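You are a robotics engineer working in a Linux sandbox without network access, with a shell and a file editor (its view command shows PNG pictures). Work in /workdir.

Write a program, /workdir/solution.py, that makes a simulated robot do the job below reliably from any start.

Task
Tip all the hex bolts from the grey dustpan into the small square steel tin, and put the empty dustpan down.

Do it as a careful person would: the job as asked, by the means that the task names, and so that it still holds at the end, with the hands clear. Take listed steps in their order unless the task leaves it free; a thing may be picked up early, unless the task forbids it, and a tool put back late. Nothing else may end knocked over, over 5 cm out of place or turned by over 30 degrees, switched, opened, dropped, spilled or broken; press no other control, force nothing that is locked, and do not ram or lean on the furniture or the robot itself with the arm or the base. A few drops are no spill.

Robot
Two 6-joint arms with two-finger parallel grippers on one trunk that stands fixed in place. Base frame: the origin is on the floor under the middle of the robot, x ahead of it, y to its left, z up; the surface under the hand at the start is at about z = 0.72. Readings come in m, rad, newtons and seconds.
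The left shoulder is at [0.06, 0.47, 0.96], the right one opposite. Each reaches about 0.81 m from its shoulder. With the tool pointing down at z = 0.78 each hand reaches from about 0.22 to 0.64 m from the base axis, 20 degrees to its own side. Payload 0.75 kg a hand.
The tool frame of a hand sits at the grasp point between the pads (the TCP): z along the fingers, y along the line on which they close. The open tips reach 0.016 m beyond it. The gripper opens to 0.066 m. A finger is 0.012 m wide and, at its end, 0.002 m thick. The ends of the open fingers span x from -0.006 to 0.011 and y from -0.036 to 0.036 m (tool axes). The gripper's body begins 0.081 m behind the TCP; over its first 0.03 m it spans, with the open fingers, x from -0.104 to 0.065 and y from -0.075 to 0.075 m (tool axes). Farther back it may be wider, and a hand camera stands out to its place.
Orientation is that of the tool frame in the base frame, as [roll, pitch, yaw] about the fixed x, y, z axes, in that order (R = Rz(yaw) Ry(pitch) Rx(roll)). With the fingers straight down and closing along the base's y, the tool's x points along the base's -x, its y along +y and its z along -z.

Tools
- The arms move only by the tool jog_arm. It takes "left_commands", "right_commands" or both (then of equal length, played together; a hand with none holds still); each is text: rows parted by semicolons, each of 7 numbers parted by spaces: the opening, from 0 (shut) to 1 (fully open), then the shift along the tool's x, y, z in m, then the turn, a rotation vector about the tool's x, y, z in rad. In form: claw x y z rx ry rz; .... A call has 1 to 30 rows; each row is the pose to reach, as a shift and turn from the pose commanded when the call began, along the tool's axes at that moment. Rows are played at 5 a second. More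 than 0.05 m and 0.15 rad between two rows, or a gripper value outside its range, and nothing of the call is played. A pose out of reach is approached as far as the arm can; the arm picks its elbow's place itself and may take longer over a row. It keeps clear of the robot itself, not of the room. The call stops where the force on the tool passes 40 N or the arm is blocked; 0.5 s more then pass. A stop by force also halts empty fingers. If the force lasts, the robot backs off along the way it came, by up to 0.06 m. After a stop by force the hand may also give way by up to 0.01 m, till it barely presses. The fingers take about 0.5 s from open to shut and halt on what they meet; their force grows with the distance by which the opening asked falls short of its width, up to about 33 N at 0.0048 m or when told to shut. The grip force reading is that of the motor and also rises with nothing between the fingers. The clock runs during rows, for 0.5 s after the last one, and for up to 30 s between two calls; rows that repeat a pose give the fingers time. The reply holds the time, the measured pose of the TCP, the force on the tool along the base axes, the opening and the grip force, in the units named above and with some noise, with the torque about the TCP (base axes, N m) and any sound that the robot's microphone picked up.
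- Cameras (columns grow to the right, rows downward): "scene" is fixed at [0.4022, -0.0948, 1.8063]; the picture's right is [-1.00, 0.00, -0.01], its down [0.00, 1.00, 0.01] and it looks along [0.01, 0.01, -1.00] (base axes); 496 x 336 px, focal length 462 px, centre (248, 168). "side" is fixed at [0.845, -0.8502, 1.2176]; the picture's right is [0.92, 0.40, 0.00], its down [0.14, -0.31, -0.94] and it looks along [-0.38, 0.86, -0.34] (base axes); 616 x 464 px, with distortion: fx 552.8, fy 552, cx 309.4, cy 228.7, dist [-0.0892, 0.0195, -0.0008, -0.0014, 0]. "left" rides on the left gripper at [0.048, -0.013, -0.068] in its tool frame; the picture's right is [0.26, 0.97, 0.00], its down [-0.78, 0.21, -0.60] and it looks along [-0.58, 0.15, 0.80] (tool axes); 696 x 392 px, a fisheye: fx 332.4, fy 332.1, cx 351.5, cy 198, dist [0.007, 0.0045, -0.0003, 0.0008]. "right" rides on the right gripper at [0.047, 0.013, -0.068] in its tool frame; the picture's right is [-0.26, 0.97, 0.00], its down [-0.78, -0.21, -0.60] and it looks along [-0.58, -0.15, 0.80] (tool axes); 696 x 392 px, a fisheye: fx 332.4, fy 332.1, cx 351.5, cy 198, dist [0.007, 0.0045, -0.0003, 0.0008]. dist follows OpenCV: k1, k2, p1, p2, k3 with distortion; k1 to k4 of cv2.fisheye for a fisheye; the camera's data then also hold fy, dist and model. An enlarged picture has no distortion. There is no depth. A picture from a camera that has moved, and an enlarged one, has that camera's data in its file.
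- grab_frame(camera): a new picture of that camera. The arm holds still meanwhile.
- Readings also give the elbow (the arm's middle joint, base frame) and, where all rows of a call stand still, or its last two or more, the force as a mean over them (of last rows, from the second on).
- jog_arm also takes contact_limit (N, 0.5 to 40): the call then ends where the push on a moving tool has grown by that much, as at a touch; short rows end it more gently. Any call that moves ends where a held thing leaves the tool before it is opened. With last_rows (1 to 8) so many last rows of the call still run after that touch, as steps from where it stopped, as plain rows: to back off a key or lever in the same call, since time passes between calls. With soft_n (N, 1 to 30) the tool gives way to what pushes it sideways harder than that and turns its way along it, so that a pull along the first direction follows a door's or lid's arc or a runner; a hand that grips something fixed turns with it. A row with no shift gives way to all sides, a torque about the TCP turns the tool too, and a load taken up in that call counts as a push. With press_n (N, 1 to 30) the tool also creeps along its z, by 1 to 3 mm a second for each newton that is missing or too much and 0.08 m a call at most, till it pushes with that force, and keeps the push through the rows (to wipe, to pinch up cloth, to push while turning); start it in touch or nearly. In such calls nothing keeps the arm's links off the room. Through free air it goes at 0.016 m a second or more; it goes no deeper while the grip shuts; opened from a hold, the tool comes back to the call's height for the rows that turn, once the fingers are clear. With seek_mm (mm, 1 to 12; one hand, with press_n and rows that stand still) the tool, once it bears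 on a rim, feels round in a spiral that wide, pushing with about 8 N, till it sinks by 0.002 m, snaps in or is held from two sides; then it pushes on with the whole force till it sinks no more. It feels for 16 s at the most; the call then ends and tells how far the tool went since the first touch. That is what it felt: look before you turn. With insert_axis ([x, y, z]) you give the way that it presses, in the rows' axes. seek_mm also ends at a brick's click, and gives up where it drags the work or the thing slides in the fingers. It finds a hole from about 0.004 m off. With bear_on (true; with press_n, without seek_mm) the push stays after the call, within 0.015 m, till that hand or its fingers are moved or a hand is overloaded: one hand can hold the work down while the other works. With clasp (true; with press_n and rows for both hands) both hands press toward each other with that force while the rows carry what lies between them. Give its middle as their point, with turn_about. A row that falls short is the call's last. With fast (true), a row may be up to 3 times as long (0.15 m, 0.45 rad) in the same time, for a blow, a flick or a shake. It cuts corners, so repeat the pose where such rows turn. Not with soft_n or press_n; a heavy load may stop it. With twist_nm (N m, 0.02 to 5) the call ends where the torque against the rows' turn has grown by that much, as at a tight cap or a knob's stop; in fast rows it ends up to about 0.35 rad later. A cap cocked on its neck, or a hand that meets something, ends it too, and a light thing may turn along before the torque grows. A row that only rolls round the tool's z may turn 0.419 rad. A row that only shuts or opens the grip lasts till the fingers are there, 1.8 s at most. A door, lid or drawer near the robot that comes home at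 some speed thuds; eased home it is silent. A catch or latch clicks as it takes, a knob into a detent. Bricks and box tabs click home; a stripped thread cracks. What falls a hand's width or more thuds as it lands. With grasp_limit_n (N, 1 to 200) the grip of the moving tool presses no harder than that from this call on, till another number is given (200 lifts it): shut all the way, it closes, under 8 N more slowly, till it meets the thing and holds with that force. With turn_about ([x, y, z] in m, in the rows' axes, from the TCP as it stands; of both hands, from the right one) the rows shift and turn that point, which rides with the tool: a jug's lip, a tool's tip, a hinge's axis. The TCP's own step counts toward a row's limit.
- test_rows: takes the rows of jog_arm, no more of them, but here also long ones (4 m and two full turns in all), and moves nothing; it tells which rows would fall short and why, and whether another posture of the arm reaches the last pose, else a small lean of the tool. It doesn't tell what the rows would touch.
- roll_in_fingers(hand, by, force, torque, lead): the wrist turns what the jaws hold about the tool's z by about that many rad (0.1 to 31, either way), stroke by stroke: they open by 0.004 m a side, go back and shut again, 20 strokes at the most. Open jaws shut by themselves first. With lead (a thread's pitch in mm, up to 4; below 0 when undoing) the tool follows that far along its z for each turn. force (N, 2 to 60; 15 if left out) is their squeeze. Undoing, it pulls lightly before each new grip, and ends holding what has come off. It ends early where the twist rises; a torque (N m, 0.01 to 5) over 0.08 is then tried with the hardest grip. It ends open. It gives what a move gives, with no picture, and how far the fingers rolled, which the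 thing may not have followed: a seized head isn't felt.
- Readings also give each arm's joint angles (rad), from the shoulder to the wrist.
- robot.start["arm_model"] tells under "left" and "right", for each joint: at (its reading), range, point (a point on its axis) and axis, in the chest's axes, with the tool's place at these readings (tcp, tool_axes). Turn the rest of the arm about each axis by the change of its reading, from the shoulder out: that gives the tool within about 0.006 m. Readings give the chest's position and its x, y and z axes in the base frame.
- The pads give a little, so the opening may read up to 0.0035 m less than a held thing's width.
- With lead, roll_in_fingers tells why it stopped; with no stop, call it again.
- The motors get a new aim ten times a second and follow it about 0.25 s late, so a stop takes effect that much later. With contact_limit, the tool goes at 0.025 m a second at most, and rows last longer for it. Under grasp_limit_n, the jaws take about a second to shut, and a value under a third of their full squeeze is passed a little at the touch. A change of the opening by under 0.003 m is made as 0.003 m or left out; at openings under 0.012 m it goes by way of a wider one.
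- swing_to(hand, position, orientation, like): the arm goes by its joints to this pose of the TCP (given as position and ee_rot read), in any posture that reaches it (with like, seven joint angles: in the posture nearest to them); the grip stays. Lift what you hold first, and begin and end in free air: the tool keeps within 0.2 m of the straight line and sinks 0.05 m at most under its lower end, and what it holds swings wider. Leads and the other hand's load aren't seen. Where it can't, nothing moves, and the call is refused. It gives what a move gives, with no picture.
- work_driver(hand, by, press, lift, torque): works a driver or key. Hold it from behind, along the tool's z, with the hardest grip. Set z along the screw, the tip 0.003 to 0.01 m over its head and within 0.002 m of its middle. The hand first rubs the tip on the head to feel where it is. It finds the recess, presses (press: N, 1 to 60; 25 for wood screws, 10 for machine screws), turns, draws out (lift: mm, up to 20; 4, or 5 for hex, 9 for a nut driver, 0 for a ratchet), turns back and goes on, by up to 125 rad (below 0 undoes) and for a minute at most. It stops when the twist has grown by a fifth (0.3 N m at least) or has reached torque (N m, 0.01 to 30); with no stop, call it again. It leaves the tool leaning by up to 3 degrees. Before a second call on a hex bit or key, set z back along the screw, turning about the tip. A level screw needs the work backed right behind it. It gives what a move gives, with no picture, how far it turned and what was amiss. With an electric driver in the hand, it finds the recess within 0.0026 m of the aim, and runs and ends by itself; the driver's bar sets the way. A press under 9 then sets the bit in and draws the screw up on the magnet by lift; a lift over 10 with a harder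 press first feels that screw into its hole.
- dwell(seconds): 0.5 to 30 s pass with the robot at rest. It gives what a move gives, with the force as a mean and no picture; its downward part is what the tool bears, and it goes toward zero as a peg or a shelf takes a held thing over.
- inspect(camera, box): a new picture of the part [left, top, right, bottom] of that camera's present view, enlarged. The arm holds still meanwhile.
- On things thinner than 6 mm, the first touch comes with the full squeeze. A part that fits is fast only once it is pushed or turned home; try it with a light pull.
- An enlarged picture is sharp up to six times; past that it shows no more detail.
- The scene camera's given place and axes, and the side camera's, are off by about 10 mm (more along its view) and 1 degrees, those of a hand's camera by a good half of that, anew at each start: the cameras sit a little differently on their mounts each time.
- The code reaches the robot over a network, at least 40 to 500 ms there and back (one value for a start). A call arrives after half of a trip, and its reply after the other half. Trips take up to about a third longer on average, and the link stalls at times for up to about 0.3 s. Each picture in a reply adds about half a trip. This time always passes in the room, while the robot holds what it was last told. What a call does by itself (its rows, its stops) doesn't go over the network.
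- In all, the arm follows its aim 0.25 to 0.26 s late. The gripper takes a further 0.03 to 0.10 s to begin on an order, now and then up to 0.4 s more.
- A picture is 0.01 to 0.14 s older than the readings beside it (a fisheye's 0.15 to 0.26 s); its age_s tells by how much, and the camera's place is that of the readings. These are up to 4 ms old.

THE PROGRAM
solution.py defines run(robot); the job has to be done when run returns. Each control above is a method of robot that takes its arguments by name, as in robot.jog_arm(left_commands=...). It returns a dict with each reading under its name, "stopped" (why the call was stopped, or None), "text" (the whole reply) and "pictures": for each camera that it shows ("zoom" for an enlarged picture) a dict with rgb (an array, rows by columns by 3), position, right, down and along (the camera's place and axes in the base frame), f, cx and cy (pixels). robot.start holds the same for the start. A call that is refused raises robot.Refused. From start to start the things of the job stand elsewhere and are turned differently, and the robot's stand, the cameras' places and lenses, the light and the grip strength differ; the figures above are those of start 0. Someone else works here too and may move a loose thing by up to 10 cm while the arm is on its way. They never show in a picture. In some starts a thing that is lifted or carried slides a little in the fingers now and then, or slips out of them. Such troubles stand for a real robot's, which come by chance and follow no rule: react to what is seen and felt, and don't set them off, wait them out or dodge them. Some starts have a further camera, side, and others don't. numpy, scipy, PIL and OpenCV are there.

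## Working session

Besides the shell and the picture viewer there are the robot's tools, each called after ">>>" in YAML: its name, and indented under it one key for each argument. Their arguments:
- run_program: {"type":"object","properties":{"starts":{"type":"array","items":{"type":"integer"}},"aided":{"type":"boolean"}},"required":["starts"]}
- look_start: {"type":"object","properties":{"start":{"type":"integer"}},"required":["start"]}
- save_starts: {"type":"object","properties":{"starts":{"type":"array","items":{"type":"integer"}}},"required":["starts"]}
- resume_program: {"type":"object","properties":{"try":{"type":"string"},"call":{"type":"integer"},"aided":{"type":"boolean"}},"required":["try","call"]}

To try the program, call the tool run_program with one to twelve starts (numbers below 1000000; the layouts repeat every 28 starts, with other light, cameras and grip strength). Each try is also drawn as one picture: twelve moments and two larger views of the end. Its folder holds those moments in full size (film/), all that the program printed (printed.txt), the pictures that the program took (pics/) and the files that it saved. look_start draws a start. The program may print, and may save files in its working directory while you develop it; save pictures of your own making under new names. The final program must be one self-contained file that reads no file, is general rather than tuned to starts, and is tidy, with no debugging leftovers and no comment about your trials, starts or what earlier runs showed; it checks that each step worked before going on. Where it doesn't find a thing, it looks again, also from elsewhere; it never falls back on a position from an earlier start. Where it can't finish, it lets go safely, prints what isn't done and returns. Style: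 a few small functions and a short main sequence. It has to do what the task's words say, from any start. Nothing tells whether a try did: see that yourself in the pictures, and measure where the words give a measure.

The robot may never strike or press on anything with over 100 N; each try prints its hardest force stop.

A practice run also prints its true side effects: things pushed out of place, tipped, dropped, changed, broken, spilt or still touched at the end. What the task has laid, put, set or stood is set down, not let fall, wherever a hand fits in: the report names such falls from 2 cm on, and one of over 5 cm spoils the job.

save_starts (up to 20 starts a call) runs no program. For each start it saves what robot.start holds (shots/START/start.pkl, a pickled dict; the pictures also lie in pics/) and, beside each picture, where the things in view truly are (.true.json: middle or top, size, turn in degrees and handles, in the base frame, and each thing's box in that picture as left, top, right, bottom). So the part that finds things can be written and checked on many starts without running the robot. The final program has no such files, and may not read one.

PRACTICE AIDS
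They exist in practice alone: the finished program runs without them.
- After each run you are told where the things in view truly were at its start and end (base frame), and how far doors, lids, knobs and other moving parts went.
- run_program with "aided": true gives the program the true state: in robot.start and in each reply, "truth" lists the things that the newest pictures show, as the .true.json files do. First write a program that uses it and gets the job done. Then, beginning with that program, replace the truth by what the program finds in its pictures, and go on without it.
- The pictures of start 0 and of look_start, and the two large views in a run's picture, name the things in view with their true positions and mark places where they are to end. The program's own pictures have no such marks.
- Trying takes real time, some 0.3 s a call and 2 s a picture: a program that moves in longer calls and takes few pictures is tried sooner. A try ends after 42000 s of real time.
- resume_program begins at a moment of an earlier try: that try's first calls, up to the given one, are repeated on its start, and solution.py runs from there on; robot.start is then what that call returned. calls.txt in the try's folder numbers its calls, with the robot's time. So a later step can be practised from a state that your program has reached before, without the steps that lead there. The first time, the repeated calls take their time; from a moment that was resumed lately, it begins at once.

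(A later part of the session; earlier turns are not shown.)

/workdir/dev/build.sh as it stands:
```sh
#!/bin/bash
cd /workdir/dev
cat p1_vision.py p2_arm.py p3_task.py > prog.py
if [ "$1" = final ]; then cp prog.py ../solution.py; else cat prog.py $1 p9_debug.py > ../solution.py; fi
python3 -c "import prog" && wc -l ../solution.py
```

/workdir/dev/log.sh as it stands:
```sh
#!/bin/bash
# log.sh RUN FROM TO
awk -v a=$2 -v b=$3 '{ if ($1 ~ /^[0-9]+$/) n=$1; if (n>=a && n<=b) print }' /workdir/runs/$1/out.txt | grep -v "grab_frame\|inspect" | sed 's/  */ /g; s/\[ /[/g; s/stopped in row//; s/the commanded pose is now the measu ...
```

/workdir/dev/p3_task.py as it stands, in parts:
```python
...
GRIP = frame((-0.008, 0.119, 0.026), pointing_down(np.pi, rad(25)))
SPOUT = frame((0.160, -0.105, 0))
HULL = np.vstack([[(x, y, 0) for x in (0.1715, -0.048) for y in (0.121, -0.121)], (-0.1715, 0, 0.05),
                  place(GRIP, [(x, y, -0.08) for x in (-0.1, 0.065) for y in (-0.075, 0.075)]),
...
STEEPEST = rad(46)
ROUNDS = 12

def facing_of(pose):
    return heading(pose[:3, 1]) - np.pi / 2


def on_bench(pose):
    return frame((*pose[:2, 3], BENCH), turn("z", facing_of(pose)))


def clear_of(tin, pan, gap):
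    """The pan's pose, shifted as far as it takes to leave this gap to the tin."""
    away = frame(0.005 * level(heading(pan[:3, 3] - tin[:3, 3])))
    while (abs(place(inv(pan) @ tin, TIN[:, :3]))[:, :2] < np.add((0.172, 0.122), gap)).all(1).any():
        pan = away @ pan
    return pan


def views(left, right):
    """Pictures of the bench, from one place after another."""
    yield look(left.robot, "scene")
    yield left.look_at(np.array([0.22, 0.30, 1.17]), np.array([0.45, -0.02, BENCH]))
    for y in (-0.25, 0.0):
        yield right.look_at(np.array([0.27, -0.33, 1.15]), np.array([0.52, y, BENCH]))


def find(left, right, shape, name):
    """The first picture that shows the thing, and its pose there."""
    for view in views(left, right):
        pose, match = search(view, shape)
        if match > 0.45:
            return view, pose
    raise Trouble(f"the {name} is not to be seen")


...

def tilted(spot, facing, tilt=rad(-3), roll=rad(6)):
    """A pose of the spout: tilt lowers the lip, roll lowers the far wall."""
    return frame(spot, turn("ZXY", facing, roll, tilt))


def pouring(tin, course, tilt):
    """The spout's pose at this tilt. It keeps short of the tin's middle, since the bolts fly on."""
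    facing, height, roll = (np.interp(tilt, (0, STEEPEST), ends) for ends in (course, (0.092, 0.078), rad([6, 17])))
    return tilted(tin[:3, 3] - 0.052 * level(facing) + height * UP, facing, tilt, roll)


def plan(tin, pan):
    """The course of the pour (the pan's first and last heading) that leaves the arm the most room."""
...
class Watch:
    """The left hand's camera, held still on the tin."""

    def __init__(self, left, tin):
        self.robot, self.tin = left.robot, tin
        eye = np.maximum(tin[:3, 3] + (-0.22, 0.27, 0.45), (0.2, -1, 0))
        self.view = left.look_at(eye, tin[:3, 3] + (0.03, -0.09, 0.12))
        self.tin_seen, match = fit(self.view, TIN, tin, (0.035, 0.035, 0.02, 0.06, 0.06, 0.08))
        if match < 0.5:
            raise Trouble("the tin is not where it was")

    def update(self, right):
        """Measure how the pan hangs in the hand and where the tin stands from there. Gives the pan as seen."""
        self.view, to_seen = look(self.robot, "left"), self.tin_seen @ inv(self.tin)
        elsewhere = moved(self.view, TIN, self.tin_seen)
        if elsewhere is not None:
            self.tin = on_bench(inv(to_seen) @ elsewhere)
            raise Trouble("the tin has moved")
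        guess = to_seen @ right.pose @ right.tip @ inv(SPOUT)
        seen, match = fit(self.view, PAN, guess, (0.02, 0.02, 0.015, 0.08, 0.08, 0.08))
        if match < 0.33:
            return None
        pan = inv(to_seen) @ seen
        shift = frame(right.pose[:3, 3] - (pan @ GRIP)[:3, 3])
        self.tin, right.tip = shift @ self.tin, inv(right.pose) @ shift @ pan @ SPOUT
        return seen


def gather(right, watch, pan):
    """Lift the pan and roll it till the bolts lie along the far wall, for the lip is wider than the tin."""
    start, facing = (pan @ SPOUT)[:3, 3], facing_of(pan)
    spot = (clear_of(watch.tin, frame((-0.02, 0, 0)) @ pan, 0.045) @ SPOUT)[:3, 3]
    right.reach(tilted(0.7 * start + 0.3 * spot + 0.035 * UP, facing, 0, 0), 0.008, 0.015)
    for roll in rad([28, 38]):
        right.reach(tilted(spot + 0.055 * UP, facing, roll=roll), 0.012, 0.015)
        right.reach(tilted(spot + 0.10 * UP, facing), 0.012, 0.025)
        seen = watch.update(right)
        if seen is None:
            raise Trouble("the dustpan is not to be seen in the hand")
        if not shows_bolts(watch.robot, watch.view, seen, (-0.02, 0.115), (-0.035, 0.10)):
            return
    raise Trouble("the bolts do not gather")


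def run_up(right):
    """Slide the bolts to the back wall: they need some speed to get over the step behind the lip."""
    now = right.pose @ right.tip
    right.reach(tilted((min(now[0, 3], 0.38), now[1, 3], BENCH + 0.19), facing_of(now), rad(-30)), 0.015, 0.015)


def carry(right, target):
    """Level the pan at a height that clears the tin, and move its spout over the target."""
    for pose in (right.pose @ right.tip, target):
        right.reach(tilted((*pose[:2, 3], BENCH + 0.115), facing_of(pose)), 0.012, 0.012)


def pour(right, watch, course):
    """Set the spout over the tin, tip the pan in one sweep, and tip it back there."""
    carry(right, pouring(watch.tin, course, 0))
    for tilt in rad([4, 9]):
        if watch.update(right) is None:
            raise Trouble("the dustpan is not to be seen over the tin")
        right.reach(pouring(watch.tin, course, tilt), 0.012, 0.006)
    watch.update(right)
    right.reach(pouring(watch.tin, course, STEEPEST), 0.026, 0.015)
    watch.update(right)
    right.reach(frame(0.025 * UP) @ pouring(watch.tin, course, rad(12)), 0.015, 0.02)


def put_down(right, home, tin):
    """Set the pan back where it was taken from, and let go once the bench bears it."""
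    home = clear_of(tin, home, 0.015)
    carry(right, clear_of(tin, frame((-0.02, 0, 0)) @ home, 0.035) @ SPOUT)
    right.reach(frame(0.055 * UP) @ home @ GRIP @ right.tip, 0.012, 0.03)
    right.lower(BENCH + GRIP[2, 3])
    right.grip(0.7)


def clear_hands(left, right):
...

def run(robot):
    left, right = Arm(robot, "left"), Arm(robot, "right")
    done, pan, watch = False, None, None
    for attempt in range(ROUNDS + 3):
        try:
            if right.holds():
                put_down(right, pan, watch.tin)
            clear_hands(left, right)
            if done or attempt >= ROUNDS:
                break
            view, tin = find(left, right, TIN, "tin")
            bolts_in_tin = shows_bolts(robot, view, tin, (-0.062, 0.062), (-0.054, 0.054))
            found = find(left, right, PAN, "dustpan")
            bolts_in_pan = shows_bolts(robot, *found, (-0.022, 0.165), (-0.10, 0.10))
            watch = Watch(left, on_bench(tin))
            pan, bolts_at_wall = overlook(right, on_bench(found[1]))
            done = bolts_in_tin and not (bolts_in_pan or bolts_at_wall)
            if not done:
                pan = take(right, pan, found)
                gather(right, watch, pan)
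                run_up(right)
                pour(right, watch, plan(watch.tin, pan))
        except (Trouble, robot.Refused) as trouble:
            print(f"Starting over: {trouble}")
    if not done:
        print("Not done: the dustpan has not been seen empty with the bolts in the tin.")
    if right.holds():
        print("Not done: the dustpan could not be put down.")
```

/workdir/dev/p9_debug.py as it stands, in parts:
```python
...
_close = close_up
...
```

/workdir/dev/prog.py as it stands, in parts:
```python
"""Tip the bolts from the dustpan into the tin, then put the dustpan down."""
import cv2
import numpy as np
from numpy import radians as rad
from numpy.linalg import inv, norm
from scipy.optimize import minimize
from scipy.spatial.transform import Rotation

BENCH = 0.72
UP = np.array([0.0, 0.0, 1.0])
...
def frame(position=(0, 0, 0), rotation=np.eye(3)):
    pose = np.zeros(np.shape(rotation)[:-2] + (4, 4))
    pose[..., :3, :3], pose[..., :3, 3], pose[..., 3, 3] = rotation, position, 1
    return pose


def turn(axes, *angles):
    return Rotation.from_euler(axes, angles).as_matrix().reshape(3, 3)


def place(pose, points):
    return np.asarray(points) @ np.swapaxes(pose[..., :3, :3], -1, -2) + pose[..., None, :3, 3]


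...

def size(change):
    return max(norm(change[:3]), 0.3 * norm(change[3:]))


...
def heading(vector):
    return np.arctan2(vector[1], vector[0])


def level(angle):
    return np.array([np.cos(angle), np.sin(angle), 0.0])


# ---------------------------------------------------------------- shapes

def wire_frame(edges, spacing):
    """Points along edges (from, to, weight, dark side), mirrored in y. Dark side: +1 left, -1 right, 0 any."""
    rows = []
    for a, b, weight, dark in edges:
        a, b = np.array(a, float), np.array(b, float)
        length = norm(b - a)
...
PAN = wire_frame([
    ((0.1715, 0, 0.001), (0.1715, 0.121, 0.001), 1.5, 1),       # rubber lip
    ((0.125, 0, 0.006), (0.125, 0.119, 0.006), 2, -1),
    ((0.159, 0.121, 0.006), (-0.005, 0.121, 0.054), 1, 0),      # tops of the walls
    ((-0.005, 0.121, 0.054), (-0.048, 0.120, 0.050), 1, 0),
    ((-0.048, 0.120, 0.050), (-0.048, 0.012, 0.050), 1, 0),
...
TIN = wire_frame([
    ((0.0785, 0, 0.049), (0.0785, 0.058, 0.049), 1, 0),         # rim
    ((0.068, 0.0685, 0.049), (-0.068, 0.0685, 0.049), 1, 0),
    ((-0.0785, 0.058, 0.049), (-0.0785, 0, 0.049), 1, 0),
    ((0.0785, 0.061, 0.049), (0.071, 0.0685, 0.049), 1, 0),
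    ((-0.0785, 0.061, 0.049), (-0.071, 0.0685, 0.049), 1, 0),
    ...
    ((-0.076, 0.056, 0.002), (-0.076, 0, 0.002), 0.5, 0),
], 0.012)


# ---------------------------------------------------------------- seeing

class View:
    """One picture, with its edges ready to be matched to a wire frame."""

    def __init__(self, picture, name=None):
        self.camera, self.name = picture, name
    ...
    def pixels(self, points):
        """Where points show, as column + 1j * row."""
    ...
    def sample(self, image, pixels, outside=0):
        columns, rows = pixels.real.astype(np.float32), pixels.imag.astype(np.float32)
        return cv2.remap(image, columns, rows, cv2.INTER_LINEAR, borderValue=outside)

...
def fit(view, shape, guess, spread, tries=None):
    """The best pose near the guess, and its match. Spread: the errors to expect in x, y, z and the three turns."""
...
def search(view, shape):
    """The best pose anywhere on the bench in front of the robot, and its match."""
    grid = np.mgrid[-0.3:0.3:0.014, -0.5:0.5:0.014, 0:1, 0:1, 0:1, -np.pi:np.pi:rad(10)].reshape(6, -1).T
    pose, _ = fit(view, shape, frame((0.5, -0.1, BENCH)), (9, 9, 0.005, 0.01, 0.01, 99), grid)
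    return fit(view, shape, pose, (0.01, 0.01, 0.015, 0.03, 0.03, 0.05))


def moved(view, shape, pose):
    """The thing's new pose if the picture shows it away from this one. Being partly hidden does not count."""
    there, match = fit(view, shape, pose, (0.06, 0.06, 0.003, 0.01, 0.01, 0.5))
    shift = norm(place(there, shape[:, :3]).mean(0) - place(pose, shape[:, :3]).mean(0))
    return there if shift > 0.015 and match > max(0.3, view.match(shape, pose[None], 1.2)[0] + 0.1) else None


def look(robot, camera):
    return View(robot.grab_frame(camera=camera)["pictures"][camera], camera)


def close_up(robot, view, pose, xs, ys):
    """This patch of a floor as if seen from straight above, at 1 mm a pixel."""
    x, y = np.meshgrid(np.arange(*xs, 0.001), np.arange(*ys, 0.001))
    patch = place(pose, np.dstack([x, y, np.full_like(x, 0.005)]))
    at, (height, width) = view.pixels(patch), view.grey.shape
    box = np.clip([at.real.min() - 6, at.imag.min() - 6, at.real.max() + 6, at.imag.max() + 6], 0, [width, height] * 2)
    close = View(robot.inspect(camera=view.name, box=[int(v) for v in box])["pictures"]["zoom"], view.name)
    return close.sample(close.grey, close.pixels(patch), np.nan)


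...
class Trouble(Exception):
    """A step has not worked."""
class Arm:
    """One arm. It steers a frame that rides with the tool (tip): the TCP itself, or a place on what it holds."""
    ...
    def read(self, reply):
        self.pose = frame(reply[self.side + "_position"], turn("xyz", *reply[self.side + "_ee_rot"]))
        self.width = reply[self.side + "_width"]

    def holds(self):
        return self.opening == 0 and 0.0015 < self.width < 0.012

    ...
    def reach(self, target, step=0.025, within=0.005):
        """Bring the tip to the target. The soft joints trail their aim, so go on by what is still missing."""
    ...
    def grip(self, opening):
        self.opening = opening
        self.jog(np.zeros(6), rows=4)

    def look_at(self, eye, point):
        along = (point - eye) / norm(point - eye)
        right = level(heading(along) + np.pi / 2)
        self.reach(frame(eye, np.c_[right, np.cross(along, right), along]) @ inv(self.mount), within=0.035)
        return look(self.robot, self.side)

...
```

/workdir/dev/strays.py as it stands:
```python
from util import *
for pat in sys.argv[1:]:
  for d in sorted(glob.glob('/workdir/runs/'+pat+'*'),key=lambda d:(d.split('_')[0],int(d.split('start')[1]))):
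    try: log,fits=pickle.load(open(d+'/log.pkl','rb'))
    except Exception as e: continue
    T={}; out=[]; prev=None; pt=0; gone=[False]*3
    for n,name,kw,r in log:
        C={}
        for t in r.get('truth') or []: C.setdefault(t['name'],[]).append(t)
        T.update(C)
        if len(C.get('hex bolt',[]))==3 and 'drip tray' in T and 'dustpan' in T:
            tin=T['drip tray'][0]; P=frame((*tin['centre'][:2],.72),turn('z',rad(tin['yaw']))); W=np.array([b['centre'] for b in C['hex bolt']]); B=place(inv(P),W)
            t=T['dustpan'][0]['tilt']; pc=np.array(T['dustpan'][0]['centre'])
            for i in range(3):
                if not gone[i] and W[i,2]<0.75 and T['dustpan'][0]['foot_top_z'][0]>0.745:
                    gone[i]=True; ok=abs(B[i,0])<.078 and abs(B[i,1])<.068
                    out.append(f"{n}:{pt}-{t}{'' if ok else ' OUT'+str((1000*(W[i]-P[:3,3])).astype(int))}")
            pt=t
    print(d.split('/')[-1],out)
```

```bash
cd /workdir/dev; python3 - <<'E'
import re
s=open('p1_vision.py').read()
s=s.replace('''"""Tip the bolts from the dustpan into the tin, then put the dustpan down."""
import cv2
''','''"""Tip the bolts from the dustpan into the tin, then put the dustpan down.

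The right hand pinches the pan's side wall and pours over the lip's far corner, while the left hand's camera
watches pan and tin. The pan is then set back and looked into, and all this is repeated while bolts are left in it.
"""
from collections import namedtuple

import cv2
''')
s=s.replace('''def size(change):
''','''def size(change):
    """A change as one length; a turn counts by its effect 0.3 m away."""
''')
s=s.replace('''def level(angle):
    return np.array([np.cos(angle), np.sin(angle), 0.0])
''','''def level(angle):
    return np.array([np.cos(angle), np.sin(angle), 0.0])


def facing_of(pose):
    return heading(pose[:3, 1]) - np.pi / 2


def on_bench(pose):
    return frame((*pose[:2, 3], BENCH), turn("z", facing_of(pose)))
''')
s=s.replace('''], 0.012)

''','''], 0.012)
# Patches of their floors in which to look for bolts: a range of x and one of y.
TIN_FLOOR = (-0.062, 0.062), (-0.054, 0.054)
PAN_FLOOR = (-0.022, 0.165), (-0.10, 0.10)
BY_FAR_WALL = (-0.038, 0.117), (-0.118, -0.04)
OFF_FAR_WALL = (-0.02, 0.115), (-0.035, 0.10)

''')
s=s.replace('''# ---------------------------------------------------------------- seeing

''','''# ---------------------------------------------------------------- seeing

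Sighting = namedtuple("Sighting", "view pose bolts")


''')
i=s.index('def close_up')
s=s[:i]+'''def close_up(robot, view, pose, patch):
    """This patch of a floor as if seen from straight above, at 1 mm a pixel."""
    x, y = np.meshgrid(*(np.arange(*span, 0.001) for span in patch))
    floor = place(pose, np.dstack([x, y, np.full_like(x, 0.005)]))
    at, (height, width) = view.pixels(floor), view.grey.shape
    box = np.clip([at.real.min() - 6, at.imag.min() - 6, at.real.max() + 6, at.imag.max() + 6], 0, [width, height] * 2)
    close = View(robot.inspect(camera=view.name, box=[int(v) for v in box])["pictures"]["zoom"], view.name)
    return close.sample(close.grey, close.pixels(floor), np.nan)


def shows_bolts(robot, view, pose, patch):
    """Whether bolts lie on this patch of a floor. They show as corners, which ribs, rims and shadows do not."""
    floor = cv2.GaussianBlur(close_up(robot, view, pose, patch), (7, 7), 1.2)
    return (cv2.cornerMinEigenVal(floor, 11) > 0.01).any()


def shows_spill(tins, pans):
    """Whether something small has come to lie round the tin between its first and its last sighting."""
    first, last = tins[0].view, tins[-1].view
    if not first.name == last.name == "scene":
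        return False
    x, y = np.mgrid[-0.2:0.2:0.002, -0.2:0.2:0.002]
    spots = place(tins[-1].pose, np.dstack([x, y, np.full_like(x, 0.03)]))
    bare = spots[..., 0] > 0.24
    for things, half in ((tins, (0.1, 0.09)), (pans, (0.2, 0.15))):
        for thing in things:
            bare &= (abs(place(inv(thing.pose), spots))[..., :2] > half).any(-1)
    fine, coarse = (cv2.GaussianBlur(last.grey - first.grey, (0, 0), blur) for blur in (1, 4))
    return (abs(last.sample(fine - coarse, last.pixels(spots)))[bare] > 0.15).any()
'''
open('p1_vision.py','w').write(s)

s=open('p3_task.py').read()
s=s.replace('''def facing_of(pose):
    return heading(pose[:3, 1]) - np.pi / 2


def on_bench(pose):
    return frame((*pose[:2, 3], BENCH), turn("z", facing_of(pose)))


''','')
s=s.replace('''HULL = np.vstack(''','''# Outermost points of the pan and of the hand that holds it.
HULL = np.vstack(''')
a=s.index('def find(');b=s.index('def tilted(')
s=s[:a]+'''def find(left, right, shape, floor, name):
    """The thing in the first picture that shows it."""
    for view in views(left, right):
        pose, match = search(view, shape)
        if match > 0.45:
            return Sighting(view, on_bench(pose), shows_bolts(left.robot, view, pose, floor))
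    raise Trouble(f"the {name} is not to be seen")


def overlook(right, pan):
    """Look into the pan with the right hand's camera, for its pose as that arm reads it and for bolts by its wall."""
    right.opening = 1
    eye, middle = place(pan, [(0.27, -0.02, 0.35), (0.06, -0.06, 0)])
    view = right.look_at(np.maximum(eye, (0.24, -1, 0)), middle)
    seen, match = fit(view, PAN, pan, (0.03, 0.03, 0.02, 0.06, 0.06, 0.08))
    if match < 0.45:
        raise Trouble("the dustpan is not where it was")
    hand = right.pose[:3, 3]
    pose = frame(hand + pan[:3, :3] @ seen[:3, :3].T @ (seen[:3, 3] - hand), seen[:3, :3])
    return Sighting(view, pose, shows_bolts(right.robot, view, seen, BY_FAR_WALL))


def take(right, pan, sighting):
    """Pinch the pan's side wall, unless it has moved since that sighting. Gives the place that it is taken from."""
    right.opening = 0.85
    right.reach(pan @ GRIP @ frame((0, 0, -0.10)), within=0.01)
    near, _ = fit(look(right.robot, "right"), PAN, pan, (0.012, 0.012, 0.008, 0.025, 0.025, 0.03))
    if sighting.view.name == "scene" and moved(look(right.robot, "scene"), PAN, sighting.pose) is not None:
        raise Trouble("the dustpan has moved")
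    target = near @ GRIP
    target[2, 3] = BENCH + GRIP[2, 3]
    right.reach(target, 0.015, 0.004)
    right.grip(0)
    if not right.holds():
        raise Trouble("the fingers have missed the dustpan's wall")
    right.tip = inv(GRIP) @ SPOUT
    return on_bench(right.pose @ inv(GRIP))


'''+s[b:]
s=s.replace('''    """The left hand's camera, held still on the tin."""

    def __init__(self, left, tin):
        self.robot, self.tin = left.robot, tin
        eye = np.maximum(tin[:3, 3] + (-0.22, 0.27, 0.45), (0.2, -1, 0))
        self.view = left.look_at(eye, tin[:3, 3] + (0.03, -0.09, 0.12))
''','''    """The left hand's camera, held still so that tin and pan show between its fingers."""

    def __init__(self, left, tin, pan):
        self.robot, self.tin = left.robot, tin
        eye = np.maximum(tin[:3, 3] + (-0.2, 0.27, 0.45), (0.2, -1, 0))
        self.view = left.look_at(eye, 0.65 * tin[:3, 3] + 0.35 * pan[:3, 3])
''')
s=s.replace("shows_bolts(watch.robot, watch.view, seen, (-0.02, 0.115), (-0.035, 0.10))","shows_bolts(watch.robot, watch.view, seen, OFF_FAR_WALL)")
a=s.index('def run(robot)')
s=s[:a]+'''def run(robot):
    left, right = Arm(robot, "left"), Arm(robot, "right")
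    tins, pans, home, watch, done = [], [], None, None, False
    for attempt in range(ROUNDS + 3):       # the three extra ones only put the pan down and clear the hands
        try:
            if right.holds():
                put_down(right, home, watch.tin)
            clear_hands(left, right)
            if done or attempt >= ROUNDS:
                break
            tins.append(tin := find(left, right, TIN, TIN_FLOOR, "tin"))
            pans.append(pan := find(left, right, PAN, PAN_FLOOR, "dustpan"))
            close = overlook(right, pan.pose)
            done = tin.bolts and not pan.bolts and not close.bolts
            if not done:
                watch = Watch(left, tin.pose, pan.pose)
                home = take(right, close.pose, pan)
                gather(right, watch, home)
                run_up(right)
                pour(right, watch, plan(watch.tin, home))
        except (Trouble, robot.Refused) as trouble:
            print(f"Starting over: {trouble}")
    if not done:
        print("Not done: the dustpan has not been seen empty with the bolts in the tin.")
    elif shows_spill(tins, pans):
        print("Not done: a bolt seems to lie beside the tin.")
    if right.holds():
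        print("Not done: the dustpan could not be put down.")
'''
open('p3_task.py','w').write(s)
s=open('p9_debug.py').read()
s=s.replace("def close_up(robot, view, pose, xs, ys):\n    r = _close(robot, view, pose, xs, ys)","def close_up(robot, view, pose, patch):\n    r = _close(robot, view, pose, patch); xs, ys = patch")
open('p9_debug.py','w').write(s)
E
python3 --version; ./build.sh; awk 'length>120{print FILENAME": "FNR": "length}' prog.py; cat summ.py
```

```text
Python 3.13.15
583 ../solution.py
from util import *
import re
for pat in sys.argv[1:]:
  for d in sorted(glob.glob('/workdir/runs/'+pat+'*'),key=lambda d:(d.split('_')[0],int(d.split('start')[1]))):
    try: log,fits=pickle.load(open(d+'/log.pkl','rb'))
    except Exception as e: print(d,'no log'); continue
    txt=open(d+'/out.txt').read().split('\n'); o=f"{d.split('/')[-1]:>16} n{log[-1][0]}"
    T={}; hist=[]
    for n,name,kw,r in log:
        C={}
        for t in r.get('truth') or []: C.setdefault(t['name'],[]).append(t)
        T.update(C)
        if 'drip tray' in C: hist.append((n,np.array(C['drip tray'][0]['centre']),C['drip tray'][0]['yaw']))
    if T:
        tin=T['drip tray'][0]; P=frame((*tin['centre'][:2],.72),turn('z',rad(tin['yaw']))); B=place(inv(P),[b['centre'] for b in T['hex bolt']])
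        o+=f" in{((abs(B[:,0])<.078)&(abs(B[:,1])<.068)&(B[:,2]<.05)).sum()}/{len(B)} tilt{T['dustpan'][0]['tilt']}"
        o+=' tinmoves'+str([(b[0],int(1000*norm(a[1]-b[1])),int(b[2]-a[2])) for a,b in zip(hist,hist[1:]) if norm(a[1]-b[1])>0.0012 or abs(a[2]-b[2])>1]).replace(' ','')
    m=[f[4] for f in fits if f[1]=='pan' and f[4]>0.27]
    o+=f" minpan{min(m):.2f} spots{[f[4] for f in fits if f[1]=='spots']}".replace(', ',',')
    last=''
    for l in txt:
        if re.match(r'\s*\d+ ',l): last=l.split()[0]+':'+l.split()[2]
        elif l and not l.startswith(' '): o+=f" [{last} {'SLIP' if 'left the tool' in l else 'FORCE' if 'force' in l else l[:40]}]"
    print(o)
```

```bash
cd /workdir/dev; python3 - <<'E'
s=open('p3_task.py').read()
s=s.replace("Sighting(view, on_bench(pose), shows","Sighting(view, pose, shows")
s=s.replace("close = overlook(right, pan.pose)","close = overlook(right, on_bench(pan.pose))")
s=s.replace("watch = Watch(left, tin.pose, pan.pose)","watch = Watch(left, on_bench(tin.pose), pan.pose)")
open('p3_task.py','w').write(s)
E
./build.sh
```

```text
583 ../solution.py
```

>>> run_program:
  starts: [118,33,35,36,37,38,39,41,43,45,46,48]
  aided: true

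```text
start 118: the program ran to its end; ended at 117 s after 60 calls; force stops 0; side effects: none; picture: runs/016_start118/film.png
truly, at the start (base frame, m): dustpan middle [0.498, -0.25, 0.752], turned 180.0 degrees; drip tray middle [0.501, 0.06, 0.745], turned -36.0 degrees; hex bolt middle [0.46, -0.28, 0.73], turned 180.0 degrees; hex bolt middle [0.46, -0.26, 0.73], turned 180.0 degrees; hex bolt middle [0.46, -0.24, 0.73], turned 180.0 degrees; brass priming plug middle [0.53, 0.19, 0.73], turned 180.0 degrees
truly, at the end (base frame, m): dustpan middle [0.497, -0.245, 0.752], turned 180.0 degrees; drip tray middle [0.501, 0.06, 0.745], turned -36.0 degrees; hex bolt middle [0.478, 0.131, 0.741], turned -98.0 degrees; hex bolt middle [0.476, 0.118, 0.729], turned -39.0 degrees; hex bolt middle [0.491, 0.137, 0.731], turned 147.0 degrees; pressure gauge middle [0.6, -0.512, 0.801], turned -90.0 degrees; pressure gauge middle [0.54, 0.439, 0.732], turned 180.0 degrees; far cover screw middle [0.6, 0.55, 0.779], slid to 0.0 (shut 0.0, open 0.007); brass priming plug middle [0.6, -0.59, 0.77], turned -90.0 degrees; brass manifold block middle [0.6, -0.55, 0.74], turned -90.0 degrees
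truly, parts that move: far cover screw slides from 0 (shut) to 7 (open) mm: 0 at the start, 0 to 0 on the way, 0 at the end

start 33: the program ran to its end; ended at 99 s after 60 calls; force stops 0; side effects: none; picture: runs/016_start33/film.png
truly, at the start (base frame, m): dustpan middle [0.598, -0.3, 0.752], turned -180.0 degrees; drip tray middle [0.389, -0.017, 0.745], turned -17.0 degrees; hex bolt middle [0.56, -0.33, 0.73], turned 180.0 degrees; hex bolt middle [0.56, -0.31, 0.73], turned -180.0 degrees; hex bolt middle [0.56, -0.29, 0.73], turned -180.0 degrees; brass priming plug middle [0.63, 0.14, 0.73], turned -180.0 degrees
truly, at the end (base frame, m): dustpan middle [0.603, -0.306, 0.752], turned 179.0 degrees; drip tray middle [0.389, -0.017, 0.745], turned -17.0 degrees; hex bolt middle [0.336, -0.047, 0.729], turned -98.0 degrees; hex bolt middle [0.32, -0.023, 0.728], turned -103.0 degrees; hex bolt middle [0.359, -0.068, 0.729], turned 169.0 degrees

start 35: the program ran to its end; ended at 110 s after 72 calls; force stops 0; side effects: none; picture: runs/016_start35/film.png
truly, at the start (base frame, m): dustpan middle [0.548, -0.2, 0.752], turned -180.0 degrees; drip tray middle [0.374, 0.078, 0.745], turned 36.0 degrees; hex bolt middle [0.51, -0.23, 0.73], turned 180.0 degrees; hex bolt middle [0.51, -0.21, 0.73], turned -180.0 degrees; hex bolt middle [0.51, -0.19, 0.73], turned -180.0 degrees; pressure gauge middle [0.65, -0.462, 0.801], turned -90.0 degrees; brass priming plug middle [0.58, 0.24, 0.73], turned -180.0 degrees
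truly, at the end (base frame, m): dustpan middle [0.557, -0.204, 0.752], turned 179.0 degrees; drip tray middle [0.373, 0.078, 0.745], turned 35.0 degrees; hex bolt middle [0.347, 0.066, 0.728], turned -56.0 degrees; hex bolt middle [0.318, 0.068, 0.728], turned 80.0 degrees; hex bolt middle [0.302, 0.077, 0.729], turned -84.0 degrees; pressure gauge middle [0.65, -0.462, 0.801], turned -90.0 degrees; pressure gauge middle [0.59, 0.489, 0.732], turned -180.0 degrees; brass priming plug middle [0.65, -0.54, 0.77], turned -90.0 degrees

start 36: the program ran to its end; ended at 178 s after 85 calls; force stops 0; side effects: none; picture: runs/016_start36/film.png
truly, at the start (base frame, m): dustpan middle [0.548, -0.3, 0.752], turned -180.0 degrees; drip tray middle [0.462, -0.03, 0.745], turned 31.0 degrees; hex bolt middle [0.51, -0.33, 0.73], turned 180.0 degrees; hex bolt middle [0.51, -0.31, 0.73], turned -180.0 degrees; hex bolt middle [0.51, -0.29, 0.73], turned -180.0 degrees; brass priming plug middle [0.58, 0.14, 0.73], turned -180.0 degrees
truly, at the end (base frame, m): dustpan middle [0.529, -0.343, 0.752], turned 179.0 degrees; drip tray middle [0.462, -0.03, 0.745], turned 31.0 degrees; hex bolt middle [0.418, -0.025, 0.744], turned 162.0 degrees; hex bolt middle [0.426, -0.012, 0.729], turned -163.0 degrees; hex bolt middle [0.402, -0.021, 0.729], turned 111.0 degrees; pressure gauge middle [0.65, -0.562, 0.801], turned -90.0 degrees; pressure gauge middle [0.59, 0.389, 0.732], turned -180.0 degrees; far cover screw middle [0.65, 0.5, 0.779], slid to 0.0 (shut 0.0, open 0.007)
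truly, parts that move: far cover screw slides from 0 (shut) to 7 (open) mm: 0 at the start, 0 to 0 on the way, 0 at the end

start 37: the program ran to its end; ended at 220 s after 127 calls; force stops 0; side effects: none; picture: runs/016_start37/film.png
truly, at the start (base frame, m): dustpan middle [0.498, -0.25, 0.752], turned 180.0 degrees; drip tray middle [0.326, 0.065, 0.745], turned 140.0 degrees; hex bolt middle [0.46, -0.28, 0.73], turned 180.0 degrees; hex bolt middle [0.46, -0.26, 0.73], turned 180.0 degrees; hex bolt middle [0.46, -0.24, 0.73], turned 180.0 degrees; brass priming plug middle [0.53, 0.19, 0.73], turned 180.0 degrees
truly, at the end (base frame, m): dustpan middle [0.505, -0.273, 0.752], turned 180.0 degrees; drip tray middle [0.319, 0.072, 0.745], turned 142.0 degrees; hex bolt middle [0.25, 0.093, 0.729], turned 53.0 degrees; hex bolt middle [0.283, 0.064, 0.73], turned 177.0 degrees; hex bolt middle [0.282, 0.083, 0.736], turned -79.0 degrees; pressure gauge middle [0.6, -0.512, 0.801], turned -90.0 degrees; pressure gauge middle [0.54, 0.439, 0.732], turned 180.0 degrees; far cover screw middle [0.6, 0.55, 0.779], slid to 0.0 (shut 0.0, open 0.007); brass priming plug middle [0.6, -0.59, 0.77], turned -90.0 degrees; brass manifold block middle [0.6, -0.55, 0.74], turned -90.0 degrees
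truly, parts that move: far cover screw slides from 0 (shut) to 7 (open) mm: 0 at the start, 0 to 0 on the way, 0 at the end

start 38: the program ran to its end; ended at 102 s after 59 calls; force stops 0; side effects: none; picture: runs/016_start38/film.png
truly, at the start (base frame, m): dustpan middle [0.498, -0.25, 0.752], turned 180.0 degrees; drip tray middle [0.366, 0.07, 0.745], turned -20.0 degrees; hex bolt middle [0.46, -0.28, 0.73], turned 180.0 degrees; hex bolt middle [0.46, -0.26, 0.73], turned 180.0 degrees; hex bolt middle [0.46, -0.24, 0.73], turned 180.0 degrees
truly, at the end (base frame, m): dustpan middle [0.5, -0.249, 0.752], turned 179.0 degrees; drip tray middle [0.366, 0.07, 0.745], turned -20.0 degrees; hex bolt middle [0.35, 0.111, 0.73], turned -79.0 degrees; hex bolt middle [0.3, 0.035, 0.73], turned 153.0 degrees; hex bolt middle [0.32, 0.089, 0.73], turned -101.0 degrees; pressure gauge middle [0.6, -0.512, 0.801], turned -90.0 degrees; pressure gauge middle [0.54, 0.439, 0.732], turned 180.0 degrees; far cover screw middle [0.6, 0.55, 0.779], slid to 0.0 (shut 0.0, open 0.007); brass priming plug middle [0.6, -0.59, 0.77], turned -90.0 degrees; brass manifold block middle [0.6, -0.55, 0.74], turned -90.0 degrees
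truly, parts that move: far cover screw slides from 0 (shut) to 7 (open) mm: 0 at the start, 0 to 0 on the way, 0 at the end

start 39: the program ran to its end; ended at 98 s after 61 calls; force stops 0; side effects: none; picture: runs/016_start39/film.png
truly, at the start (base frame, m): dustpan middle [0.548, -0.3, 0.752], turned 180.0 degrees; drip tray middle [0.476, -0.069, 0.745], turned 102.0 degrees; hex bolt middle [0.51, -0.33, 0.73], turned 180.0 degrees; hex bolt middle [0.51, -0.31, 0.73], turned 180.0 degrees; hex bolt middle [0.51, -0.29, 0.73], turned 180.0 degrees; pressure gauge middle [0.65, -0.562, 0.801], turned -90.0 degrees; brass priming plug middle [0.58, 0.14, 0.73], turned 180.0 degrees
truly, at the end (base frame, m): dustpan middle [0.555, -0.302, 0.752], turned 179.0 degrees; drip tray middle [0.476, -0.069, 0.745], turned 102.0 degrees; hex bolt middle [0.413, -0.013, 0.744], turned -169.0 degrees; hex bolt middle [0.41, -0.037, 0.744], turned -78.0 degrees; hex bolt middle [0.498, -0.025, 0.73], turned 150.0 degrees; pressure gauge middle [0.65, -0.562, 0.801], turned -90.0 degrees; pressure gauge middle [0.59, 0.389, 0.732], turned 180.0 degrees; far cover screw middle [0.65, 0.5, 0.779], slid to 0.0 (shut 0.0, open 0.007)
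truly, parts that move: far cover screw slides from 0 (shut) to 7 (open) mm: 0 at the start, 0 to 0 on the way, 0 at the end

start 41: the program ran to its end; ended at 100 s after 61 calls; force stops 0; side effects: none; picture: runs/016_start41/film.png
truly, at the start (base frame, m): dustpan middle [0.498, -0.25, 0.752], turned -180.0 degrees; drip tray middle [0.419, 0.024, 0.745], turned -70.0 degrees; hex bolt middle [0.46, -0.28, 0.73], turned 180.0 degrees; hex bolt middle [0.46, -0.26, 0.73], turned -180.0 degrees; hex bolt middle [0.46, -0.24, 0.73], turned -180.0 degrees; brass priming plug middle [0.53, 0.19, 0.73], turned -180.0 degrees; brass manifold block middle [0.6, 0.3, 0.74], turned -90.0 degrees
truly, at the end (base frame, m): dustpan middle [0.491, -0.244, 0.752], turned -177.0 degrees; drip tray middle [0.419, 0.024, 0.745], turned -70.0 degrees; hex bolt middle [0.356, 0.035, 0.73], turned 112.0 degrees; hex bolt middle [0.369, 0.046, 0.728], turned -62.0 degrees; hex bolt middle [0.393, 0.071, 0.729], turned -87.0 degrees; pressure gauge middle [0.6, -0.512, 0.801], turned -90.0 degrees; pressure gauge middle [0.54, 0.439, 0.732], turned -180.0 degrees; far cover screw middle [0.6, 0.55, 0.779], slid to 0.0 (shut 0.0, open 0.007); brass priming plug middle [0.6, -0.59, 0.77], turned -90.0 degrees; brass manifold block middle [0.6, -0.55, 0.74], turned -90.0 degrees
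truly, parts that move: far cover screw slides from 0 (shut) to 7 (open) mm: 0 at the start, 0 to 0 on the way, 0 at the end

start 43: the program ran to its end; ended at 118 s after 62 calls; force stops 0; side effects: none; picture: runs/016_start43/film.png
truly, at the start (base frame, m): dustpan middle [0.548, -0.25, 0.752], turned 180.0 degrees; drip tray middle [0.389, 0.02, 0.745], turned -112.0 degrees; hex bolt middle [0.51, -0.28, 0.73], turned 180.0 degrees; hex bolt middle [0.51, -0.26, 0.73], turned 180.0 degrees; hex bolt middle [0.51, -0.24, 0.73], turned 180.0 degrees; pressure gauge middle [0.65, -0.512, 0.801], turned -90.0 degrees; brass priming plug middle [0.58, 0.19, 0.73], turned 180.0 degrees; brass priming plug middle [0.65, -0.59, 0.77], turned -90.0 degrees; brass manifold block middle [0.65, -0.55, 0.74], turned -90.0 degrees
truly, at the end (base frame, m): dustpan middle [0.557, -0.256, 0.752], turned 178.0 degrees; drip tray middle [0.389, 0.02, 0.745], turned -112.0 degrees; hex bolt middle [0.35, 0.011, 0.729], turned 55.0 degrees; hex bolt middle [0.367, 0.038, 0.729], turned 177.0 degrees; hex bolt middle [0.402, -0.002, 0.73], turned -124.0 degrees; pressure gauge middle [0.65, -0.512, 0.801], turned -90.0 degrees; pressure gauge middle [0.59, 0.439, 0.732], turned 180.0 degrees; far cover screw middle [0.65, 0.55, 0.779], slid to 0.0 (shut 0.0, open 0.007)
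truly, parts that move: far cover screw slides from 0 (shut) to 7 (open) mm: 0 at the start, 0 to 0 on the way, 0 at the end

start 45: the program ran to its end; ended at 225 s after 128 calls; force stops 0; side effects: none; picture: runs/016_start45/film.png
truly, at the start (base frame, m): dustpan middle [0.598, -0.25, 0.752], turned 180.0 degrees; drip tray middle [0.431, 0.066, 0.745], turned 24.0 degrees; hex bolt middle [0.56, -0.28, 0.73], turned 180.0 degrees; hex bolt middle [0.56, -0.26, 0.73], turned 180.0 degrees; hex bolt middle [0.56, -0.24, 0.73], turned 180.0 degrees
truly, at the end (base frame, m): dustpan middle [0.579, -0.278, 0.752], turned 172.0 degrees; drip tray middle [0.431, 0.065, 0.745], turned 24.0 degrees; hex bolt middle [0.357, 0.069, 0.73], turned -68.0 degrees; hex bolt middle [0.392, 0.096, 0.731], turned 86.0 degrees; hex bolt middle [0.368, 0.077, 0.729], turned -90.0 degrees

start 46: the program ran to its end; ended at 103 s after 64 calls; force stops 0; side effects: none; picture: runs/016_start46/film.png
truly, at the start (base frame, m): dustpan middle [0.598, -0.25, 0.752], turned 180.0 degrees; drip tray middle [0.392, 0.129, 0.745], turned 61.0 degrees; hex bolt middle [0.56, -0.28, 0.73], turned 180.0 degrees; hex bolt middle [0.56, -0.26, 0.73], turned 180.0 degrees; hex bolt middle [0.56, -0.24, 0.73], turned 180.0 degrees
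truly, at the end (base frame, m): dustpan middle [0.607, -0.25, 0.752], turned 178.0 degrees; drip tray middle [0.392, 0.129, 0.745], turned 61.0 degrees; hex bolt middle [0.383, 0.075, 0.73], turned -31.0 degrees; hex bolt middle [0.334, 0.109, 0.73], turned 41.0 degrees; hex bolt middle [0.329, 0.131, 0.731], turned -136.0 degrees

start 48: the program ran to its end; ended at 110 s after 66 calls; force stops 0; side effects: none; picture: runs/016_start48/film.png
truly, at the start (base frame, m): dustpan middle [0.498, -0.3, 0.752], turned 180.0 degrees; drip tray middle [0.317, 0.092, 0.745], turned -75.0 degrees; hex bolt middle [0.46, -0.33, 0.73], turned 180.0 degrees; hex bolt middle [0.46, -0.31, 0.73], turned 180.0 degrees; hex bolt middle [0.46, -0.29, 0.73], turned 180.0 degrees; brass priming plug middle [0.53, 0.14, 0.73], turned 180.0 degrees
truly, at the end (base frame, m): dustpan middle [0.509, -0.312, 0.752], turned 178.0 degrees; drip tray middle [0.316, 0.092, 0.745], turned -76.0 degrees; hex bolt middle [0.269, 0.086, 0.73], turned -71.0 degrees; hex bolt middle [0.292, 0.108, 0.729], turned -90.0 degrees; hex bolt middle [0.258, 0.134, 0.73], turned -123.0 degrees; pressure gauge middle [0.6, -0.562, 0.801], turned -90.0 degrees; far cover screw middle [0.6, 0.5, 0.779], slid to 0.0 (shut 0.0, open 0.007); pressure gauge middle [0.54, 0.389, 0.732], turned 180.0 degrees; near cover screw middle [0.6, 0.62, 0.779], slid to 0.0 (shut 0.0, open 0.007); terminal box middle [0.6, 0.56, 0.745], turned -90.0 degrees; brass priming plug middle [0.6, -0.64, 0.77], turned -90.0 degrees
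truly, parts that move: far cover screw slides from 0 (shut) to 7 (open) mm: 0 at the start, 0 to 0 on the way, 0 at the end; near cover screw slides from 0 (shut) to 7 (open) mm: 0 at the start, 0 to 0 on the way, 0 at the end
```

```bash
cd /workdir/dev; export OMP_NUM_THREADS=1; python3 summ.py 016; python3 strays.py 016
```

```text
     016_start33 n60 in3/3 tilt0 tinmoves[] minpan0.61 spots[0.02,0.21,0.06,0.05,0.2,0.05,0.06]
     016_start35 n72 in3/3 tilt0 tinmoves[] minpan0.58 spots[0.02,0.2,0.07,0.03,0.24,0.05,0.06]
     016_start36 n85 in3/3 tilt0 tinmoves[] minpan0.58 spots[0.03,0.27,0.07,0.04,0.03,0.12,0.22,0.03,0.27,0.04,0.05] [23:run_up SLIP]
     016_start37 n127 in3/3 tilt0 tinmoves[(43,9,2)] minpan0.59 spots[0.01,0.27,0.05,0.01,0.35,0.25,0.03,0.02,0.09,0.25,0.03,0.29,0.03,0.06] [18:gather SLIP]
     016_start38 n59 in3/3 tilt0 tinmoves[] minpan0.55 spots[0.02,0.27,0.06,0.04,0.25,0.08,0.06]
     016_start39 n61 in3/3 tilt0 tinmoves[] minpan0.57 spots[0.01,0.24,0.04,0.03,0.21,0.03,0.05]
     016_start41 n61 in3/3 tilt0 tinmoves[] minpan0.44 spots[0.01,0.25,0.07,0.04,0.3,0.02,0.06]
     016_start43 n62 in3/3 tilt0 tinmoves[] minpan0.58 spots[0.01,0.26,0.06,0.03,0.23,0.04,0.07]
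     016_start45 n128 in3/3 tilt0 tinmoves[] minpan0.63 spots[0.01,0.23,0.06,0.01,0.24,0.06,0.01,0.12,0.24,0.01,0.13,0.22,0.03,0.21,0.06,0.06] [19:gather SLIP] [40:gather SLIP] [60:gather SLIP]
     016_start46 n64 in3/3 tilt0 tinmoves[] minpan0.61 spots[0.01,0.25,0.07,0.03,0.26,0.06,0.07]
     016_start48 n66 in3/3 tilt0 tinmoves[] minpan0.57 spots[0.07,0.24,0.05,0.03,0.25,0.04,0.06]
    016_start118 n60 in3/3 tilt0 tinmoves[] minpan0.48 spots[0.02,0.26,0.05,0.03,0.24,0.03,0.05]
016_start33 ['33:13-47', '33:13-47', '33:13-47']
016_start35 ['38:14-48', '38:14-48', '38:14-48']
016_start36 ['58:14-48', '58:14-48', '58:14-48']
016_start37 ['99:14-49', '99:14-49', '99:14-49']
016_start38 ['30:14-48', '30:14-48', '30:14-48']
016_start39 ['34:12-48', '34:12-48', '34:12-48']
016_start41 ['33:14-51', '33:14-51', '33:14-51']
016_start43 ['32:13-48', '32:13-48', '32:13-48']
016_start45 ['95:16-53', '95:16-53', '95:16-53']
016_start46 ['33:15-49', '33:15-49', '33:15-49']
016_start48 ['34:13-49', '34:13-49', '34:13-49']
016_start118 ['31:12-48', '31:12-48', '31:12-48']
```

```bash
cd /workdir/dev; ./log.sh 016_start37 12 66 175 | sed 's/ b\[.*STOP/ STOP/' | awk '!/put_down/ || NR%3==0'
```

```text
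 12 22.6 take r [467 -366 827] w56.1 | pan[498 -250 752] y180.0 t0 f0.72 b[134 -345 10][134 -325 10][134 -305 10]
 fit pan 0.18 at[505 -258 724] ypr[178 -1 -3] d[7 -11 8][0 -1 -1]
 15 26.3 take r [508 -377 745] w56.1 | pan[498 -250 752] y180.0 t0 f0.72 b[134 -345 10][134 -325 10][134 -305 10]
 16 28.1 take r [509 -378 746] w2.7 | pan[496 -249 752] y-179.0 t0 f0.72 b[133 -345 10][133 -325 10][133 -305 10]
 17 29.5 gather r [501 -379 766] w2.7 | pan[489 -250 764] y-179.0 t4 f0.72 b[126 -348 24][126 -328 23][126 -308 21]
 18 33.0 gather r [492 -342 895] w0.0 | pan[493 -274 752] y179.0 t0 f0.72 STOP  13 (right hand): the held thing left the tool; 
Starting over:  13 (right hand): the held thing left the tool; 
 19 34.7 clear_hands r [492 -342 895] w46.0 | pan[493 -274 752] y179.0 t0 f0.72 b[143 -250 10][113 -239 11][122 -229 10]
 20 38.8 clear_hands l [327 458 1079] w65.9 | pan[493 -274 752] y179.0 t0 f0.72 b[143 -250 10][113 -239 11][122 -229 10]
 21 41.6 clear_hands r [330 -459 1075] w46.0 | pan[493 -274 752] y179.0 t0 f0.72 b[143 -250 10][113 -239 11][122 -229 10]
 fit tin 0.73 at[343 61 711] ypr[-40 0 -1] d[-2 -2 -7][-1 1 0]
 spots 0.01
 fit pan 0.74 at[508 -279 712] ypr[179 1 1] d[-1 -3 -6][-1 -1 0]
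 spots 0.35
 26 47.7 overlook r [282 -253 1004] w65.9 | pan[493 -274 752] y179.0 t0 f0.72 b[143 -250 10][113 -239 11][122 -229 10]
 fit pan 0.74 at[480 -252 705] ypr[179 -2 -4] d[-28 28 -15][4 2 0]
 spots 0.25
 29 53.0 __init__ l [228 284 1111] w65.9 | pan[493 -274 752] y179.0 t0 f0.72 b[143 -250 10][113 -239 11][122 -229 10]
 fit tin 0.70 at[299 50 726] ypr[-42 -2 -3] d[-44 -11 6][-4 1 -2]
 31 56.8 take r [462 -389 828] w56.1 | pan[493 -274 752] y179.0 t0 f0.72 b[143 -250 10][113 -239 11][122 -229 10]
 fit pan 0.20 at[516 -287 712] ypr[176 -4 -3] d[23 -16 -3][-1 2 -3]
 34 60.4 take r [516 -408 746] w56.1 | pan[493 -274 752] y179.0 t0 f0.72 b[143 -250 10][113 -239 11][122 -229 10]
 35 62.2 take r [518 -408 746] w2.5 | pan[494 -278 752] y179.0 t0 f0.72 b[144 -253 10][114 -243 11][124 -231 10]
 36 63.7 gather r [508 -409 766] w2.7 | pan[489 -279 764] y178.0 t4 f0.72 b[142 -254 16][112 -244 15][123 -233 15]
 37 66.9 gather r [498 -372 892] w3.4 | pan[488 -265 829] y178.0 t38 f0.719 b[148 -264 30][114 -260 26][125 -252 20]
 38 69.8 gather r [498 -402 861] w3.6 | pan[483 -277 833] y177.0 t17 f0.762 b[143 -251 63][109 -246 61][120 -237 59]
 fit pan 0.63 at[446 -309 805] ypr[173 0 20] d[3 -14 -43][-11 -2 0]
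 spots 0.03
 41 74.5 run_up r [489 -423 885] w3.8 | pan[479 -299 876] y171.0 t12 f0.802 b[142 -266 124][109 -257 129][121 -248 125]
 course [150. 150.]
 42 77.3 pour r [498 -418 864] w3.8 | pan[481 -290 848] y176.0 t15 f0.762 b[147 -258 91][114 -253 83][125 -243 84]
 43 81.9 pour r [421 -240 886] w3.8 | pan[464 -118 873] y151.0 t23 f0.768 TIN[0.32 0.072 0.745] b[164 -92 108][122 -52 84][155 -69 99]
 fit pan 0.68 at[442 -143 842] ypr[148 19 9] d[17 4 3][-9 -16 1]
 45 84.9 pour r [414 -243 896] w3.8 | pan[452 -123 881] y152.0 t12 f0.808 b[143 -94 121][96 -52 110][131 -71 116]
 fit pan 0.61 at[423 -145 851] ypr[149 7 11] d[-2 -4 1][-2 -1 0]
 47 87.2 pour r [417 -239 905] w3.8 | pan[455 -119 888] y153.0 t14 f0.806 b[145 -91 125][99 -50 111][134 -68 118]
 48 88.0 pour r [415 -237 909] w3.8 | pan[453 -117 890] y153.0 t14 f0.807 b[144 -90 126][97 -49 112][132 -67 120]
 fit pan 0.63 at[426 -144 858] ypr[149 10 13] d[2 -5 -2][-1 0 -1]
 50 91.5 pour r [383 -167 1025] w3.6 | pan[417 -47 987] y171.0 t50 f0.811 b[120 -39 197][85 -18 149][112 -23 178]
 fit pan 0.64 at[415 -76 965] ypr[172 47 27] d[8 2 4][0 -3 4]
 52 96.2 pour r [404 -224 946] w3.8 | pan[446 -107 922] y152.0 t17 f0.832 b[139 -82 153][94 -40 138][128 -59 146]
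 53 98.2 put_down r [409 -236 887] w3.8 | pan[449 -119 874] y149.0 t9 f0.815 b[138 -87 122][93 -42 124][127 -63 121]
 56 107.2 put_down r [515 -407 794] w2.7 | pan[494 -279 786] y180.0 t10 f0.72 b[135 -254 32][75 -239 22][115 -239 28]
 59 109.7 put_down r [519 -405 785] w2.7 | pan[497 -276 779] y-180.0 t8 f0.72 b[137 -252 27][76 -236 19][116 -236 24]
 62 112.3 put_down r [518 -405 763] w2.7 | pan[499 -276 760] y179.0 t3 f0.72 b[137 -250 13][76 -234 12][116 -235 12]
 65 114.8 put_down r [517 -405 749] w2.7 | pan[499 -276 752] y179.0 t0 f0.72 b[137 -249 10][76 -233 11][116 -233 11]
```

```bash
cd /workdir/dev; python3 - <<'E'
s=open('p3_task.py').read()
s=s.replace('''        if match < 0.33:
            return None
''','''        if match < 0.33:
            raise Trouble("the dustpan is not to be seen in the hand")
''')
s=s.replace('''        seen = watch.update(right)
        if seen is None:
            raise Trouble("the dustpan is not to be seen in the hand")
        if not''','''        seen = watch.update(right)
        if not''')
a=s.index('def run_up(');b=s.index('def put_down(')
s=s[:a]+'''def carry(right, target):
    """Hold the pan nearly level, high enough to clear the tin, with its spout over the target."""
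    right.reach(tilted((*target[:2, 3], BENCH + 0.13), facing_of(target)), 0.012, 0.012)


def run_up(right, watch):
    """Slide the bolts to the back wall: they need some speed to get over the step behind the lip."""
    now = right.pose @ right.tip
    now[0, 3] = min(now[0, 3], 0.38)
    right.reach(tilted((*now[:2, 3], BENCH + 0.19), facing_of(now), rad(-30)), 0.015, 0.015)
    carry(right, now)
    watch.update(right)
    carry(right, now)


def pour(right, watch, course):
    """Set the spout over the tin, tip the pan in one sweep, and tip it back there."""
    carry(right, pouring(watch.tin, course, 0))
    for tilt, step, within in ((rad(4), 0.012, 0.006), (rad(9), 0.012, 0.006), (STEEPEST, 0.026, 0.015)):
        watch.update(right)
        right.reach(pouring(watch.tin, course, tilt), step, within)
    watch.update(right)
    right.reach(frame(0.025 * UP) @ pouring(watch.tin, course, rad(12)), 0.015, 0.02)


'''+s[b:]
s=s.replace('''    carry(right, clear_of(tin, frame((-0.02''','''    carry(right, right.pose @ right.tip)
    carry(right, clear_of(tin, frame((-0.02''')
s=s.replace("                run_up(right)\n","                run_up(right, watch)\n")
open('p3_task.py','w').write(s)
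open('p7_blind.py','w').write('''

_look = look
def look(robot, camera):
    view = _look(robot, camera)
    if camera == "scene":
        view = View(dict(view.camera, rgb=view.camera["rgb"] * 0 + 90), camera)
    return view
''')
E
./build.sh p7_blind.py
```

```text
590 ../solution.py
```

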